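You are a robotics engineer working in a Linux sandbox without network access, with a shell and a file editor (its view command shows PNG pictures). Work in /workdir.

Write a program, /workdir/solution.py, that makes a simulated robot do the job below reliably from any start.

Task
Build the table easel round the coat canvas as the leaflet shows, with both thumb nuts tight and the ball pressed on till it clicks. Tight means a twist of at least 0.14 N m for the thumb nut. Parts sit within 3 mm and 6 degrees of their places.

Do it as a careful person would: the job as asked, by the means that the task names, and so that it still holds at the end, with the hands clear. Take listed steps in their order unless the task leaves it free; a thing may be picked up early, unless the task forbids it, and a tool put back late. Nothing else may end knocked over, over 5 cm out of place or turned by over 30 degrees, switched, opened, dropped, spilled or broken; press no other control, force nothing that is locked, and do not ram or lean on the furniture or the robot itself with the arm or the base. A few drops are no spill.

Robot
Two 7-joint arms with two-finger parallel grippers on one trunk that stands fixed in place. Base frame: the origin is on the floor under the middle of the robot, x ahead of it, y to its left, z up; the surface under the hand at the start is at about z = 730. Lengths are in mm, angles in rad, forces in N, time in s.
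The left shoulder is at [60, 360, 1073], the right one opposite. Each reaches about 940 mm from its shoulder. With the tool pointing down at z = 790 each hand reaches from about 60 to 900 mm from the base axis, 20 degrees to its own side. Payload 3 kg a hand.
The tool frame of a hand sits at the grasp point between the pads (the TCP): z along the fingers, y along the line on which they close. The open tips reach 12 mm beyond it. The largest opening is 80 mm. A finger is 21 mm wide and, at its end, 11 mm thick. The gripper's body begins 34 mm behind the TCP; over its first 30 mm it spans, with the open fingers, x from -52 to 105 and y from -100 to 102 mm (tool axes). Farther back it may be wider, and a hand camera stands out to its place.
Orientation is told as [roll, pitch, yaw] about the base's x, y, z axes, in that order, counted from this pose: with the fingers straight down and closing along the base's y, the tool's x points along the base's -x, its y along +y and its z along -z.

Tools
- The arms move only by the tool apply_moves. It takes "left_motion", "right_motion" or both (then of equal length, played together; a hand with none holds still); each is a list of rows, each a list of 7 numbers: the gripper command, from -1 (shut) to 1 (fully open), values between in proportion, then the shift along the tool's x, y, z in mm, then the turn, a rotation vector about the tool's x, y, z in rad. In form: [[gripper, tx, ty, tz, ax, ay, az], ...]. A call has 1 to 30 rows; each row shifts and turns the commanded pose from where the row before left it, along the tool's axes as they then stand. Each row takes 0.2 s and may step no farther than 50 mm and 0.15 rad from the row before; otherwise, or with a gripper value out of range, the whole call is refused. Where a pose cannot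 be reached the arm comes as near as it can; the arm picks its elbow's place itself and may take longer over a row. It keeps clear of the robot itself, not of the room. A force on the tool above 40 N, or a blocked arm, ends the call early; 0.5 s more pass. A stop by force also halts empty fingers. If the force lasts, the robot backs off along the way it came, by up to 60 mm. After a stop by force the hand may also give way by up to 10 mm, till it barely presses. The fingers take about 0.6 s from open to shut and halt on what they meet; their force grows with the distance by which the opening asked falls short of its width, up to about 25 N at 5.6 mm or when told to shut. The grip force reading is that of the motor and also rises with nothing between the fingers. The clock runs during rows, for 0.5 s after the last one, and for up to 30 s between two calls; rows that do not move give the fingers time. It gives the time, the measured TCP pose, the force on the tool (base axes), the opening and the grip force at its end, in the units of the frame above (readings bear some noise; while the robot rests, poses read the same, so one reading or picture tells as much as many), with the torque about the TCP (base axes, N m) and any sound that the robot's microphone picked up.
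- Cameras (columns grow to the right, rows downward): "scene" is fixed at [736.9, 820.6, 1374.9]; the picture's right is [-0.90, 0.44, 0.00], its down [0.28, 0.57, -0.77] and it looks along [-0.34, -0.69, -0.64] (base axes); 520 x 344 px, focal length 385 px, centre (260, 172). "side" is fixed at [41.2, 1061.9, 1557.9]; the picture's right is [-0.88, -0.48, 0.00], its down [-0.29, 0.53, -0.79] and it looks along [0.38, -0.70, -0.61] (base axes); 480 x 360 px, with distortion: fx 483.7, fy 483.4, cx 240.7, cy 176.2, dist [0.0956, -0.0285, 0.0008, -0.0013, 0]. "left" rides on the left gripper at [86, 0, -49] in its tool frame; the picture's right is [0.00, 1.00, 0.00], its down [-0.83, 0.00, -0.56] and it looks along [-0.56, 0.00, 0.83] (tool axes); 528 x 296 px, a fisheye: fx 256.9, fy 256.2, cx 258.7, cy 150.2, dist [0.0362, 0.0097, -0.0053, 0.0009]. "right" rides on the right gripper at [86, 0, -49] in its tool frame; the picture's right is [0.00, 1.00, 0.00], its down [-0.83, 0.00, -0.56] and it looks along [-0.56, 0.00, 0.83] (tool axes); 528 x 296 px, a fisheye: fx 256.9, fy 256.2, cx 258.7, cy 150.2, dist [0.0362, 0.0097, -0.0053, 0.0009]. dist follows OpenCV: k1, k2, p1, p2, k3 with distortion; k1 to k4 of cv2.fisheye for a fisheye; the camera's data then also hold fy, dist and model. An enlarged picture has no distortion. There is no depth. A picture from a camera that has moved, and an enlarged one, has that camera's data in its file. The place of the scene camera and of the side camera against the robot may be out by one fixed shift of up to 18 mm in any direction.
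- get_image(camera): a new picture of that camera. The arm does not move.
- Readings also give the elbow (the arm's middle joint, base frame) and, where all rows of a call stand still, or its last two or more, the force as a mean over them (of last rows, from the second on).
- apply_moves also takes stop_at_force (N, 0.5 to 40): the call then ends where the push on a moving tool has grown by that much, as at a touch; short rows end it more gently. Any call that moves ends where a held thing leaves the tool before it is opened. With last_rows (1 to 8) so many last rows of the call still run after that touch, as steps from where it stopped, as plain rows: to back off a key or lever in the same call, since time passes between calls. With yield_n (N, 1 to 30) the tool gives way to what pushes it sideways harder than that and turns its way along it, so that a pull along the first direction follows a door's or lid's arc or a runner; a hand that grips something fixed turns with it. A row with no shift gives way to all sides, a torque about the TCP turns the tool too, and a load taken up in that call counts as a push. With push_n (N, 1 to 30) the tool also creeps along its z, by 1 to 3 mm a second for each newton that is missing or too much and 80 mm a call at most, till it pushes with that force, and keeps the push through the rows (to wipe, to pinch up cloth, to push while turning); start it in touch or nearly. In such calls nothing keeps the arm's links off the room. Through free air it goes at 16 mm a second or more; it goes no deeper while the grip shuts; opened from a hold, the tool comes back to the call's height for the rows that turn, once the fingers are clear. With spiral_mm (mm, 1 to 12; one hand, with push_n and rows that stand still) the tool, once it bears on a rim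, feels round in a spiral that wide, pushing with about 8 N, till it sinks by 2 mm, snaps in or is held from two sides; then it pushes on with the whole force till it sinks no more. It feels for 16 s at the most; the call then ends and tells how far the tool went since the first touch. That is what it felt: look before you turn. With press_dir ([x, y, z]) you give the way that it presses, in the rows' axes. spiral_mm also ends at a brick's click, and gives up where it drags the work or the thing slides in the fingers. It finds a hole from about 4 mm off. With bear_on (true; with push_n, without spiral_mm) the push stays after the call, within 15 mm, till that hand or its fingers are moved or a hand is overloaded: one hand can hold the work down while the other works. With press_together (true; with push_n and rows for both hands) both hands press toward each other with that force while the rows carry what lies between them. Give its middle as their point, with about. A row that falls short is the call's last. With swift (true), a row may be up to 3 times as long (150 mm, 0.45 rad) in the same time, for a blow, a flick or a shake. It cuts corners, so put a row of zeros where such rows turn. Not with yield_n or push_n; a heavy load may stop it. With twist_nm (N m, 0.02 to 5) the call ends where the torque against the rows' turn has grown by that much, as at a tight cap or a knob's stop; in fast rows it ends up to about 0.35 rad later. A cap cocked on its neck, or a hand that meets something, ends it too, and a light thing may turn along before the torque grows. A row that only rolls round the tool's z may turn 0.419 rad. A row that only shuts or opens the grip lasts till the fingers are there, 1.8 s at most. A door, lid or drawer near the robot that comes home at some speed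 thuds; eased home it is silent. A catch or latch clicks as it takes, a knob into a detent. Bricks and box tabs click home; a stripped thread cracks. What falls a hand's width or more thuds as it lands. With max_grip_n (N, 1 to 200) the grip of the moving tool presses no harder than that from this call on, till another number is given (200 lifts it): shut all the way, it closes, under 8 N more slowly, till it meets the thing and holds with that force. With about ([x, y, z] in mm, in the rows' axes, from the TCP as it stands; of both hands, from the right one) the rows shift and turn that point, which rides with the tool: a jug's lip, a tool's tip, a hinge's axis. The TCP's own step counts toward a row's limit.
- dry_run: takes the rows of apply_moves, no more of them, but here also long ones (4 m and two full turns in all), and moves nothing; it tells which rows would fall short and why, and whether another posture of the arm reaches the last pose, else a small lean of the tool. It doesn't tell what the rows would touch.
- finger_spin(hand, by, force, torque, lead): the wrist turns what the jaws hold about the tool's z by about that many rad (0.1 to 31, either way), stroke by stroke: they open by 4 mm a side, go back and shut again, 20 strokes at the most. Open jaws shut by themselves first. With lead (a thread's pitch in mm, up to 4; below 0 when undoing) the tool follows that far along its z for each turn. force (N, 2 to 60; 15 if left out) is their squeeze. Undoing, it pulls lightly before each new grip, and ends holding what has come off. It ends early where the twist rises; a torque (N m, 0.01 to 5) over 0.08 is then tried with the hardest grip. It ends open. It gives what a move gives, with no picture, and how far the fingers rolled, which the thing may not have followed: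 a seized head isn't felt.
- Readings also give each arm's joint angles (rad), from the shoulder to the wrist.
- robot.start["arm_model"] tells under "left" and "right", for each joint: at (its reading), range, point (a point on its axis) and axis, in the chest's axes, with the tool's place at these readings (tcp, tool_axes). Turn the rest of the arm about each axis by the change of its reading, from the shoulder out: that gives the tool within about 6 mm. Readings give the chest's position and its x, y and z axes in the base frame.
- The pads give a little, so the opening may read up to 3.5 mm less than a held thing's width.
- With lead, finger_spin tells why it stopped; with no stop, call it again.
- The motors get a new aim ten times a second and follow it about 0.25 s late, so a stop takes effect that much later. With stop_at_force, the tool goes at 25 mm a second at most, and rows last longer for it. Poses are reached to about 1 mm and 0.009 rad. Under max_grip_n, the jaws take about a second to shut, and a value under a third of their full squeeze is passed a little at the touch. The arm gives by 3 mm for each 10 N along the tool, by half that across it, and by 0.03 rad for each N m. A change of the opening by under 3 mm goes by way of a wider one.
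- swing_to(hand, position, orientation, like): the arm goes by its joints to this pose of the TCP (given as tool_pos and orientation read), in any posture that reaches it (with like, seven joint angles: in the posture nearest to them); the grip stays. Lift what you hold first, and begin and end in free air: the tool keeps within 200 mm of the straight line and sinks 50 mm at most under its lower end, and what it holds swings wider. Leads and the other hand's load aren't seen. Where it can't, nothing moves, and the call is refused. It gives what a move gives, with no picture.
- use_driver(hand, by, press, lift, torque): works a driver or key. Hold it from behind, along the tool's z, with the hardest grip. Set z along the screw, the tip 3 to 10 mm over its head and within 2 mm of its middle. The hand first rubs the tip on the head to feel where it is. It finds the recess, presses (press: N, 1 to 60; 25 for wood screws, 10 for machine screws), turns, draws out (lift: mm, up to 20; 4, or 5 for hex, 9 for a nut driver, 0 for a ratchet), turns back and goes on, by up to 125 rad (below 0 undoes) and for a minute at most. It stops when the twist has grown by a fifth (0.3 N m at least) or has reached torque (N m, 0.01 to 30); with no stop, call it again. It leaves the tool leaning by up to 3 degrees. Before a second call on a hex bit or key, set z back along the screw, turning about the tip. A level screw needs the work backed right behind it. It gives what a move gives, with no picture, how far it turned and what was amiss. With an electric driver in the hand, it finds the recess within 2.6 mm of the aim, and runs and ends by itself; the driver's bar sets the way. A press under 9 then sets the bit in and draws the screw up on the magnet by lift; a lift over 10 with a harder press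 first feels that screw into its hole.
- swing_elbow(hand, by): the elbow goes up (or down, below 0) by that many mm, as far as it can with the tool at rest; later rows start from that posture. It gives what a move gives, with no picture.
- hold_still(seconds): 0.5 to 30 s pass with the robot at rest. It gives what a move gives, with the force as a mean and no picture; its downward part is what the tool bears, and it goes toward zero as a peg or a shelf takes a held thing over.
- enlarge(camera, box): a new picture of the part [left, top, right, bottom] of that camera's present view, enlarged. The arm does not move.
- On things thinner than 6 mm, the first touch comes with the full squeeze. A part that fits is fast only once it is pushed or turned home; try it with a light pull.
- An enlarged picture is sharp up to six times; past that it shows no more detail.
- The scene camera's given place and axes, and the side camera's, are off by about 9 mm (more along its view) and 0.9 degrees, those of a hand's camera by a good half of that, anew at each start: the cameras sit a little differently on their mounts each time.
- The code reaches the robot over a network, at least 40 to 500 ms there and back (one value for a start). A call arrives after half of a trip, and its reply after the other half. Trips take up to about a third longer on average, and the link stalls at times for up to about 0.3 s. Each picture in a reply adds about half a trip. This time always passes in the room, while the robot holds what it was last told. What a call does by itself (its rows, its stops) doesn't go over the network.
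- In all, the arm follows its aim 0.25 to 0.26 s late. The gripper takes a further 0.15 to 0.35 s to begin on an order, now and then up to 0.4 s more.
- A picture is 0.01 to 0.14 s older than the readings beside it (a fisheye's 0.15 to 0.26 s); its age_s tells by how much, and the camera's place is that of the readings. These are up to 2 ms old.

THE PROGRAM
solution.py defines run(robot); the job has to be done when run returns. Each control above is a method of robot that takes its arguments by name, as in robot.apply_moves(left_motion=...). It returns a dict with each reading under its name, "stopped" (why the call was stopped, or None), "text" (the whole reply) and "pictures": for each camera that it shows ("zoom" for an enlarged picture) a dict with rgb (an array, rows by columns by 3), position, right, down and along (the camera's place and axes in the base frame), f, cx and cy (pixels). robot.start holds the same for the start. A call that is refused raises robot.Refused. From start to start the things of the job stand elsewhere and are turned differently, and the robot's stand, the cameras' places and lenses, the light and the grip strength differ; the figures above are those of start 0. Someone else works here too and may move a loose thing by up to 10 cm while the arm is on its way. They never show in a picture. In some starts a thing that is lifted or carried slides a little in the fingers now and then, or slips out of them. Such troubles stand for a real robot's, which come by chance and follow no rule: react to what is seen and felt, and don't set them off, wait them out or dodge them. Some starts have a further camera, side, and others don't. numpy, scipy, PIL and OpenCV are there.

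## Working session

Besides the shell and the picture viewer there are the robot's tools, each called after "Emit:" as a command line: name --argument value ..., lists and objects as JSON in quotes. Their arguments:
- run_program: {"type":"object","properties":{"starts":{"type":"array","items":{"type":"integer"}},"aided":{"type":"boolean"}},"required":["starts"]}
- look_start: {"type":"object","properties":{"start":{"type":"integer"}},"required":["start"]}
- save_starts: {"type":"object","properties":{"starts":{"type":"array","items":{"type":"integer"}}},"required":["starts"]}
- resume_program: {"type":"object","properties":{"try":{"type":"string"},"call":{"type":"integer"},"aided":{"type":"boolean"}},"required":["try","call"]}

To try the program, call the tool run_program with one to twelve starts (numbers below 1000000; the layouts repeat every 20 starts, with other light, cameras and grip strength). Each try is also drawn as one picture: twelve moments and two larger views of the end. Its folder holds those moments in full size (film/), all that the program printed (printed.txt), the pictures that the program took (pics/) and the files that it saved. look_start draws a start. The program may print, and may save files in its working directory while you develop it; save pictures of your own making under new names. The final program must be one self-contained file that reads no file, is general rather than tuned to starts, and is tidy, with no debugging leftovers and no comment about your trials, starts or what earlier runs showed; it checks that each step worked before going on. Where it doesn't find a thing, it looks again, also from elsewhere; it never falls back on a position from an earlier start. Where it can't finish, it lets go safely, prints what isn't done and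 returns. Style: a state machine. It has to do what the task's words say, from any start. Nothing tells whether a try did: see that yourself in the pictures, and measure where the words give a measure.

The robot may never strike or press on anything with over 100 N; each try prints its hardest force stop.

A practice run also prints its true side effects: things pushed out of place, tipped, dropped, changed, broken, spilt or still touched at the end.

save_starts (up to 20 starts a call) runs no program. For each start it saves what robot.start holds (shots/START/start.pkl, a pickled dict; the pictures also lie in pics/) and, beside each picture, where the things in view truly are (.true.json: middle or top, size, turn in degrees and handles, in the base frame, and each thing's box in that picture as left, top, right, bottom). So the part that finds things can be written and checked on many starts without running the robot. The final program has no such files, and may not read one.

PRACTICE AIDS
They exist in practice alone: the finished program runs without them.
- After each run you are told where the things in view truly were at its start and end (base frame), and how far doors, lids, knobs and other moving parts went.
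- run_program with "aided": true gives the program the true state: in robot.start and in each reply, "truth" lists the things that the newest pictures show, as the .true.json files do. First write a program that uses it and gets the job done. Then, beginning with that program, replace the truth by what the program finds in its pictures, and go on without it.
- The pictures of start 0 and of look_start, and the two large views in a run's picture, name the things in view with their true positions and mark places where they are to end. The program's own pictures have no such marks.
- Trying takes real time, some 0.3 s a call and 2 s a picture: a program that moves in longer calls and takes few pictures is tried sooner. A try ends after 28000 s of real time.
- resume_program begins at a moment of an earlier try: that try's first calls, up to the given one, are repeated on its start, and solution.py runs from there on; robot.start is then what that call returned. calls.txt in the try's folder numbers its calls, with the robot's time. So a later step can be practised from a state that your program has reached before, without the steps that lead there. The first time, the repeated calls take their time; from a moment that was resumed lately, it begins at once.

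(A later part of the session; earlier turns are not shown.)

View /workdir/view/leaf.png

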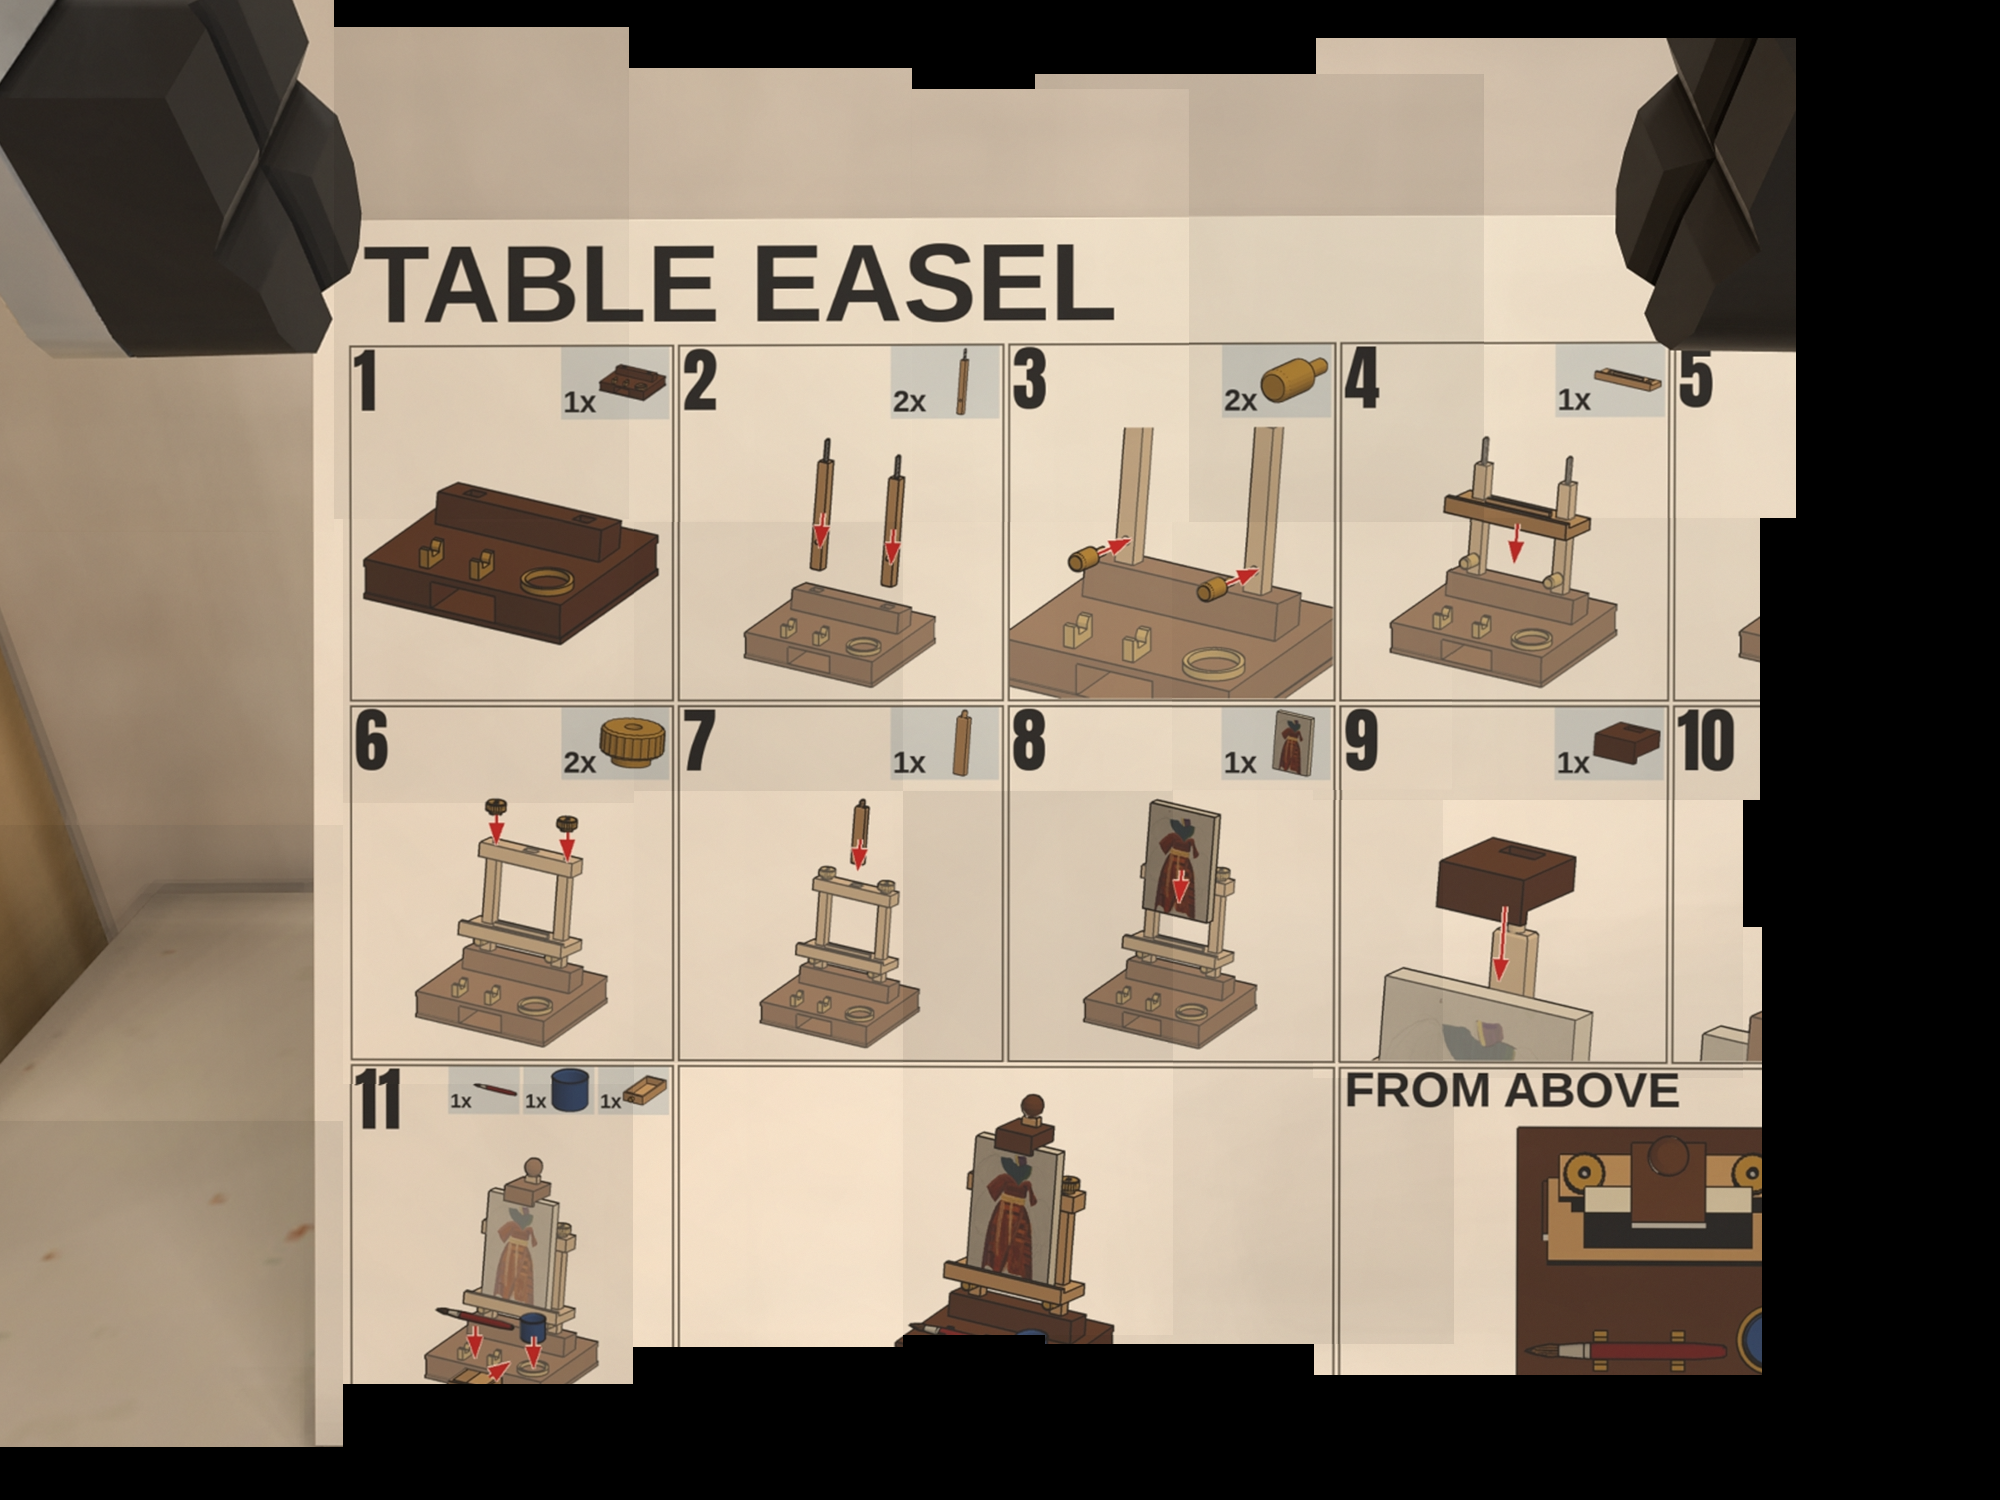

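```bash
cd /workdir; ls; wc -l src/*.py
```

```text
build.py
dev
pics
runs
shots
solution.py
src
start0
view
   233 src/a_geometry.py
   151 src/b_parts.py
   293 src/c_vision.py
   297 src/d_arms.py
   313 src/e_world.py
   312 src/f_search.py
   234 src/g_scout.py
   350 src/h_grips.py
   136 src/i_steps.py
   207 src/j_handling.py
   422 src/k_builder.py
  2948 total
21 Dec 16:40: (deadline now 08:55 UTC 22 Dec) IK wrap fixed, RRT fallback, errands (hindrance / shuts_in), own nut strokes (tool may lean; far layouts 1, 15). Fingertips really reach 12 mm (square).
dev/t_plan.py 030_start3 = offline rehearsal; dev/t_upto.py: upto(run, step name), opts(). Start 15's peg behind the box is out of reach (unsolved).
```

```bash
cd /workdir; cat src/h_grips.py
```

```text
# ---------------------------------------------------------------------------
# Choosing how to hold a part
# ---------------------------------------------------------------------------

Grip = namedtuple('Grip', 'pose width cost')           # pose: the tool's, in the part's axes

# The line on which the fingers may close, the part's width there, and points between the pads.
GRIP_SITES = {
    'upright': [(axis, 14, [(0, 0, z) for z in (85, 110, 50)]) for axis in (X, Y)],
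    'mast': [(axis, width, [(0, 0, z) for z in (52, 72, 25)]) for axis, width in ((X, 10), (Y, 18))],
    'ledge': [(X, 51, [(-12.5, y, 9) for y in (12.5, -12.5, 45, -45)]),
              (Z, 16.7, [(-22, y, 8.3) for y in (25, -25)]), (Z, 12, [(2, y, 6) for y in (25, -25)])],
    'rail': [(X, 26, [(0, y, 9) for y in (0, 35, -35)]), (Z, 18, [(0, y, 9) for y in (25, -25)])],
    'clamp': [(Y, 44, [(-13, 0, 8)]), (X, 48, [(-13, 0, 8)]), (Z, 16, [(-19, y, 8) for y in (10, -10)])],
    'canvas': [(X, 16, [(0, y, 138) for y in (25, -25, 34, -34)])],
    'drawer': [(Y, 56, [(x, 0, 12) for x in (40, 60, 95)]), (Z, 22, [(40, y, 11) for y in (26, -26)])],
    'peg': [(Y, 12.7, [(0, 0, z) for z in (31, 25, 39)]), (Y, 5.2, [(0, 0, 5)]), (Z, 39, [(0, 0, 19.5)])],
    'nut': [(Y, 23.4, [(0, 0, 9)]), (Z, 14, [(0, 0, 7)])],
    'ball': [(Y, 23.8, [(0, 0, 11.8)])],
    'pot': [(Y, 34.4, [(0, 0, 20)])],
    'brush': [(X, 10, [(0, -7, 0)])]}
# Where the fingertips may push a part home.
PUSH_SITES = {'upright': [(0, 0, 166)], 'peg': [(0, 0, 39)], 'ledge': [(2, 0, 12)], 'mast': [(0, 0, 98)],
              'rail': [(0, y, 18) for y in (20, -20)], 'clamp': [(-8, y, 16) for y in (20, -20)],
              'ball': [(0, 0, 23.7)], 'drawer': [(-14, 0, 11)], 'pot': [(0, y, 30) for y in (16, -16)]}
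HOPELESS = 30.0            # the cost of what cannot be done
STROKE = 60.0              # how far the open hand comes straight up to a part


def symmetries(kind):
    """The turns that leave a part looking and fitting the same."""
    count = 36 if kind == 'brush' else 24 if kind in ROUND else 2 if kind in ('upright', 'mast', 'rail') else 1
    return np.array([turn(2 * np.pi * i / count * ROUND.get(kind, Z)) for i in range(count)])


def stands_clear(kind, pose, opening, outs):
    """Whether the hand at a pose misses a part that is shifted by each of outs, in tool axes."""
    cloud = SHAPES[kind].cloud
    cloud = apply(inv(pose), cloud[::1 + len(cloud) // 1200])
    return all(box_distance(cloud + out, *hand_boxes(round(opening))).min() > 1.5 for out in outs)


@functools.lru_cache(maxsize=None)
def grips(kind):
    """All ways to hold a part in which the hand touches it with the pads alone."""
    found = []
    for closing, width, points in GRIP_SITES[kind]:
        straight = X if closing is Z else -Z
        flips = (1,) if len(symmetries(kind)) > 1 and closing is not Z else (1, -1)
        tilts = range(-30, 31, 10) if kind in ROUND and closing is Z else range(-180, 180, 10)
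        for point, depth, tilt, flip in itertools.product(points, (11, 7.5, 4.7, 3), tilts, flips):
            approach = rot(tilt * DEG * closing) @ straight
            square = approach if kind == 'ball' else rot(round(tilt / 90) * np.pi / 2 * closing) @ straight
            slant = np.linalg.norm(np.cross(approach, square))
            corner = FINGER_TIP * (approach @ square) + FINGER_HALF * slant
            pose = tool_frame(point + (depth - corner) * square, approach, flip * closing)
            if stands_clear(kind, pose, width + 6, (0 * Z, 20 * Z)):
                lever = np.linalg.norm(point - SHAPES[kind].centre)
                found.append(Grip(pose, width, 0.012 * lever + 0.003 * (11 - depth) ** 3 + 0.3 * slant))
    return found


@functools.lru_cache(maxsize=None)
def pokes(kind):
    """Poses in which the shut fingers' tips, or an edge of them, bear on a part to push it home."""
    found, inward = [], X if kind == 'drawer' else -Z
    spins = (0,) if kind in ROUND else range(0, 360, 30)
    tilts = (0,) if kind == 'ball' else range(-70, 71, 10)
    for point, spin, tilt in itertools.product(PUSH_SITES.get(kind, ()), spins, tilts):
        closing = rot(spin * DEG * inward) @ Y
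        pose = tool_frame(point, rot(tilt * DEG * closing) @ inward, closing)
        local = inward @ pose[:3, :3]
        pose = pose @ frame((-FINGER_HALF * np.sign(local[0].round(3)), 0, -FINGER_TIP))
        if stands_clear(kind, pose, 0, (2.5 * local, 12 * local)):
            found.append(Grip(pose, 0.0, 0.5 * abs(local[0])))
    return found


# One arm's use of a grip at a place: the cost so far, the tool's pose there, how wide the fingers
# open, at which pose of the way they let go, the use that this one follows, and the arm's posture.
Option = namedtuple('Option', 'cost arm grip tool opening stop before posture', defaults=[None] * 5)


def fresh_options(arms, choices):
    return [Option(grip.cost, arm, grip) for arm in arms for grip in choices]


def cheapest_first(options):
    return sorted(options, key=lambda option: option.cost)


class Berth:
    """A place where a part is taken or left.

    way lists the part's poses from that place outward, and it may be let go at any of the first
    `stops` of them. spares are the gaps that the open fingers may leave round it, the widest first.
    Where the other hand is to watch, a hand had better come from its own side.
    """

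    def __init__(self, world, rig, part, way, spares, stops=1, watched=False):
        self.space = Space(world, rig.arms[0], but=[part], alone=True, around=(way[0][:3, 3], 330 + part.shape.radius))
        self.way, self.spares, self.stops, self.watched = np.array(way), spares, stops, watched
        self.turns = symmetries(part.kind)
        self.rated = {}

    def room(self, poses, opening):
        """The least clearance of the hand along some poses, told up to 8 mm."""
        free = min(8, self.space.height(poses[0], opening) + 3)
        for pose in poses:
            if free > 1.2:
                free = min(free, self.space.hand(pose, opening, 8))
        return free

    def rate(self, hold, width):
        """The cost of cramped room for a hold, how wide to open the fingers, and where."""
        key = hold.tobytes(), width
        if key not in self.rated:
            best, carried, closed = (np.inf, None, None), self.way @ hold, 8
            for stop in reversed(range(self.stops)):
                closed = min(closed, self.room(carried[stop:None if stop == self.stops - 1 else stop + 1], width))
                stroke = [carried[stop] @ frame(-out * Z) for out in (0, 14, 34, STROKE)]
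                for spare in self.spares if closed > 1.2 else ():
                    free = min(closed, self.room(stroke, width + spare))
                    cost = ((8 - free) / 5) ** 2 + 0.05 * (self.spares[0] - spare) + 0.3 * stop
                    if free > 1.2 and cost < best[0]:
                        best = cost, min(width + spare, 80), stop
                    if free == closed:
                        break
            self.rated[key] = best
        return self.rated[key]

    def usable(self, grip):
        """The grip under those turns of the part that keep the hand above the table."""
        holds = self.turns @ grip.pose
        tools = self.way[self.stops - 1] @ holds
        return holds[(tools[:, 2, 2] < 0.3) & (self.space.height(tools, grip.width + self.spares[-1]) > 1.2)]

    def strains(self, arm, holds):
        """How hard each of some holds is on an arm, and its postures at both ends of the way."""
        tools = self.way[0] @ holds
        near, strains = arm.chain.solve(tools)
        far, able = near.copy(), np.isfinite(strains)
        if able.any():
            far[able], more = arm.chain.solve(self.way[-1] @ holds[able], near[able])
            back = arm.chain.solve(tools[able] @ frame(-STROKE * Z), near[able])[1]
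            strains[able] = np.max([strains[able], more, back], 0)
        strains += 2.5 * self.watched * np.maximum(tools[:, :3, 2] @ arm.outward, 0) ** 2
        strains += 0.004 * np.maximum(-tools[:, :3, 3] @ arm.outward - 80, 0)
        for snag in arm.snags:
            strains += 1.2 * (np.linalg.norm((tools - snag)[:, :3] * (1, 1, 1, 0.01), axis=(1, 2)) < 0.5)
        return strains, near, far

    def extend(self, options, most=None):
        """The options, or the cheapest of them, carried on to this place as far as they can be."""
        usable = ((option, self.usable(option.grip)) for option in cheapest_first(options))
        usable = list(itertools.islice(((option, holds) for option, holds in usable if len(holds)), most))
        found = []
        for arm in dict.fromkeys(option.arm for option, _ in usable):
            own = [(option, holds) for option, holds in usable if option.arm is arm]
            stack, end = np.concatenate([holds for _, holds in own]), 0
            strains, near, far = self.strains(arm, stack)
            for option, holds in own:
                best, limit, end = None, option.cost + 7, end + len(holds)
                for i in end - len(holds) + np.argsort(strains[end - len(holds):end]):
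                    if option.cost + strains[i] > limit - 0.1:
                        break
                    cost, opening, stop = self.rate(stack[i], option.grip.width)
                    cost += option.cost + strains[i]
                    if cost < limit:
                        free = min(30, *(self.space.links(q, arm) for q in (near[i], far[i])))
                        cost += ((30 - free) / 13) ** 2 if free > 6 else np.inf
                    if cost < limit:
                        limit = cost
                        best = Option(cost, arm, option.grip, self.way[0] @ stack[i], opening, stop, option, near[i])
                found += [best] if best else []
        return cheapest_first(found)


def table_berth(world, rig, part, pose):
    """The berth of a part that lies about. A round one is turned till the fingers can close on it level."""
    if part.kind in ROUND:
        axis, closing, up = ROUND[part.kind], GRIP_SITES[part.kind][0][0], pose[2, :3]
        pose = pose @ turn(np.arctan2(-up @ closing, up @ np.cross(axis, closing)) * axis)
    return Berth(world, rig, part, [shifted(pose, lift * Z) for lift in (0, 15, 35, 60)], (16, 11, 7))


def plan_takes(world, rig, part):
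    """The ways to pick a part up, the cheapest first. A thin bar may be taken askew: it rolls as the fingers shut."""
    options, found = fresh_options(rig.arms, grips(part.kind)), []
    for skew in (0, 11, 22) if part.kind in ('mast', 'upright') else (0,):
        for sign in {np.sign(skew), -np.sign(skew)} if not found or found[0].cost > 2 else ():
            berth = table_berth(world, rig, part, part.pose @ turn(sign * skew * DEG * Z))
            found = cheapest_first(found + [take._replace(cost=take.cost + 0.1 * skew) for take in berth.extend(options)])
    return found


def awkwardness(world, rig, part):
    return min([take.cost for take in plan_takes(world, rig, part)] + [HOPELESS])


# ---------------------------------------------------------------------------
# Changing the grip: from hand to hand, or by way of the table
# ---------------------------------------------------------------------------

PASSING_SPARE = 12.0
# The directions that may point up when a part is put down, each with a cost.
STEADY_RESTS = {**{kind: [(ups[0], 0)] for kind, ups in RESTS.items()}, 'canvas': [(Z, 0)],
                'upright': [(Y, 0), (X, 0)], 'mast': [(X, 0), (Y, 0.2)], 'rail': [(Z, 0), (X, 0.5)],
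                'peg': [(X, 0), (Z, 5)], 'nut': [(Z, 0), (-Z, 0.5)]}
SETTLING = ('nut', 'rail', 'peg')                      # these settle if they are let go at a slant


def hands_apart(poses, opening, other_opening):
    """The gap between a hand and another at each of some poses in its axes."""
    (middles, halves), (others, other_halves) = hand_boxes(round(opening)), hand_boxes(round(other_opening))
    theirs = poses[:, :3, :3].transpose(0, 2, 1)
    crossed = unit(np.cross(np.eye(3)[:, None], theirs[:, None]).reshape(-1, 9, 3))
    axes = np.concatenate([np.broadcast_to(np.eye(3), theirs.shape), theirs, crossed], 1).transpose(0, 2, 1)
    centres = (others @ theirs + poses[:, None, :3, 3]) @ axes
    extents = (halves @ np.abs(axes))[:, :, None] + (other_halves @ np.abs(theirs @ axes))[:, None]
    return (np.abs((middles @ axes)[:, :, None] - centres[:, None]) - extents).max(3).min((1, 2))


def plan_hand_over(kind, holds, leaves):
    """Ways for the other hand to take over a held part, the cheapest first; tool is its pose in the giver's axes."""
    pairs = [(hold, leave) for hold in holds[:60] for leave in [x for x in leaves if x.arm is not hold.arm][:80]]
    if not pairs:
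        return []
    turns = symmetries(kind)
    poses = np.concatenate([inv(hold.grip.pose) @ turns @ leave.grip.pose for hold, leave in pairs])
    costs = np.repeat([hold.cost + leave.cost for hold, leave in pairs], len(turns)) + 0.6 * (1 + poses[:, 2, 2])
    widths = np.repeat([(hold.grip.width, leave.grip.width) for hold, leave in pairs], len(turns), 0)
    order, found = np.array([i for i in np.argsort(costs) if poses[i, 2, 2] < 0.2][:20000]), []
    for chunk in np.split(order, range(400, len(order), 400)):
        if not len(chunk) or (len(found) > 8 and costs[chunk[0]] > cheapest_first(found)[0].cost):
            break
        for giving, taking in np.unique(widths[chunk], axis=0):
            these = chunk[(widths[chunk] == (giving, taking)).all(1)]
            free = np.minimum(hands_apart(poses[these], giving, taking) + 1.5, 8)
            these, free = these[free > 2.7], free[free > 2.7]
            for back in (frame(-out * Z) for out in (0, 15, 40) if len(these)):
                free = np.minimum(free, hands_apart(poses[these] @ back, giving, taking + PASSING_SPARE))
                free = np.minimum(free, hands_apart(inv(back) @ poses[these], giving + PASSING_SPARE, taking))
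            for i, room in zip(these[free > 2.5], free[free > 2.5]):
                hold, leave = pairs[i // len(turns)]
                found.append(Option(costs[i] + ((8 - room) / 5) ** 2, leave.arm, leave.grip, poses[i],
                                    leave.grip.width + PASSING_SPARE, 0, hold))
    return cheapest_first(found)


def meetings(world, giver, passing):
    """Poses for the giving hand, low over the table, that leave both arms at ease; the best first."""
    taker, wrists = giver.rig.other(giver), unit(Z - passing.tool[:3, 2])
    spots = np.array(list(itertools.product((400, 470, 540, 610), range(-240, 241, 120), (930, 1020, 1130))), float)
    spots = spots[world.on_table(spots - 30 * X)]
    space = Space(world, giver, alone=True)
    room = space.tree.query(spots, distance_upper_bound=170)[0]
    spots = spots[np.argsort(np.abs(spots - (470, 0, 930)) @ (1, 0.6, 1) + 8 * (170 - np.minimum(room, 170)))[:8]]
    turns = [rot(yaw * Z) @ rot(roll * DEG * Y) @ swing(wrists, -giver.outward)
             for yaw in (0, -0.5, 0.5) for roll in range(0, 360, 15)]
    poses = np.array([frame(spot, R) for spot in spots for R in turns])
    (mine, strains), (theirs, more) = giver.chain.solve(poses), taker.chain.solve(poses @ passing.tool)
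    costs = strains + more + 0.003 * (poses[:, 2, 3] - 930)
    for i in np.argsort(costs)[:60]:
        hands = [(poses[i], giver, mine[i]), (poses[i] @ passing.tool, taker, theirs[i])]
        if costs[i] < 6 and all(min(space.links(q, arm), space.height(pose, 80), space.hand(pose, 80),
                                    space.hand(pose @ frame(-STROKE * Z), 80)) > 25 for pose, arm, q in hands):
            yield poses[i]


def free_spots(world, arms, part):
    """Up to three places on the table with room round them, well within some arms' reach and not before the box."""
    radius, box = part.shape.radius, next(thing for thing in world.things if thing.kind == 'box')
    xs, ys = (np.arange(low + 70 + radius, high - 70 - radius, 20) for low, high in TABLE.T)
    spots = apply(world.mat.pose, list(itertools.product(xs, ys, [0])))
    spots[:, 2] = world.floor(spots)
    cloud = Space(world, arms[0], but=[part], alone=True).cloud
    low, tall = (cKDTree(points[:, :2]).query(spots[:, :2])[0]
                 for points in (cloud, cloud[cloud[:, 2] > world.mat.pose[2, 3] + 30]))
    reach = np.max([np.linalg.norm((spots - arm.chain.points[1])[:, :2], axis=1) for arm in arms], 0)
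    merit = (np.minimum(low - radius, 120 if part.kind == 'canvas' else 45) + 0.35 * np.minimum(tall, 190)
             + (spots[:, 2] - TABLE_HEIGHT) - 0.25 * np.maximum(np.abs(reach - 520) - 70, 0)
             - 0.04 * np.abs(spots[:, 1]) - 30 * (np.abs(spots[:, 1] - box.centre[1]) < 100 + radius))
    merit[low < radius + 4] = -np.inf
    for _ in range(3):
        if np.isfinite(merit.max()):
            yield spots[merit.argmax()]
            merit[np.linalg.norm(spots - spots[merit.argmax()], axis=1) < 130] = -np.inf


def resting(kind, up, yaw, spot, slant=0.0):
    """The pose of a part that lies on a spot with one of its directions up, or is held just over it at a slant."""
    shape = SHAPES[kind]
    pose = frame(R=rot(yaw * Z) @ swing(up, Z) @ rot(slant * Y)) @ frame(-shape.centre)
    return shifted(pose, spot + (3 * bool(slant) - apply(pose, shape.vertices)[:, 2].min()) * Z)


def plan_stopover(world, rig, part, holds, leaves):
    """Ways to put a held part down where it can be taken anew, the cheapest first."""
    found, kind = [], part.kind
    spots = list(free_spots(world, [holds[0].arm, (leaves[0] if leaves[0].tool is not None else holds[0]).arm], part))

    @functools.lru_cache(maxsize=None)
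    def onward(spot, up, yaw):
        berth = table_berth(world, rig, part, resting(kind, up, yaw, spot))
        return min([option.cost for option in berth.extend(leaves, 10)], default=7)

    for slant in (0, 0.42, -0.42) if kind in SETTLING else (0,):
        for spot, (up, cost) in itertools.product(spots, STEADY_RESTS[kind]):
            alike = kind in ROUND and abs(up @ ROUND[kind]) > 0.99
            yaws = (0, -0.5, 0.5) if kind == 'canvas' else (0,) if alike and not slant else np.arange(8) * np.pi / 4
            cost += 1.5 * bool(slant)
            for yaw in yaws if not found or holds[0].cost + cost + leaves[0].cost < found[0].cost - 0.3 else ():
                for put in table_berth(world, rig, part, resting(kind, up, yaw, spot, slant)).extend(holds, 8)[:1]:
                    if not found or put.cost + cost + leaves[0].cost < found[0].cost:
                        total = put.cost + cost + onward(tuple(spot), tuple(up), yaw * (not alike))
                        found = cheapest_first([*found, put._replace(cost=total)])
    return found


Route = namedtuple('Route', 'cost by option')          # by: 'direct', 'hand_over', 'stopover' or None


def plan_route(world, rig, part, holds, berth):
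    """The best way to go on toward a berth from any of some holds on a part; with no berth, to set it aside."""
    direct = berth.extend(holds) if berth else []
    routes = [Route(HOPELESS, None, None), *[Route(option.cost, 'direct', option) for option in direct[:1]]]
    if holds and (not direct or direct[0].cost > holds[0].cost + 4.5):
        leaves = fresh_options(rig.arms, grips(part.kind))
        leaves = berth.extend(leaves) if berth else cheapest_first(leaves)
        if leaves:
            routes += [Route(option.cost + 2.5, 'stopover', option)
                       for option in plan_stopover(world, rig, part, holds, leaves)[:1]]
        if leaves and berth:
            routes += [Route(option.cost + 3.5, 'hand_over', option)
                       for option in plan_hand_over(part.kind, holds, leaves)[:8]
                       if next(meetings(world, option.before.arm, option), None) is not None][:1]
    return min(routes, key=lambda route: route.cost)


def hindrance(world, points, movable, cost, plan):
    """The thing near some points whose removal lets plan find a clearly cheaper route, or None."""
    tree = cKDTree(points)
    distances = {thing: tree.query(apply(thing.pose, thing.shape.cloud))[0].min() - thing.centre[2] + points[:, 2].min()
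                 for thing in movable}
    near = sorted((thing for thing in movable if distances[thing] < 130), key=distances.get)[:3]
    for gone in [[thing] for thing in near] + [near] * (len(near) > 1):
        if plan(world.without(*gone)).cost < cost - 3.5:
            return gone[0]
    return None
```

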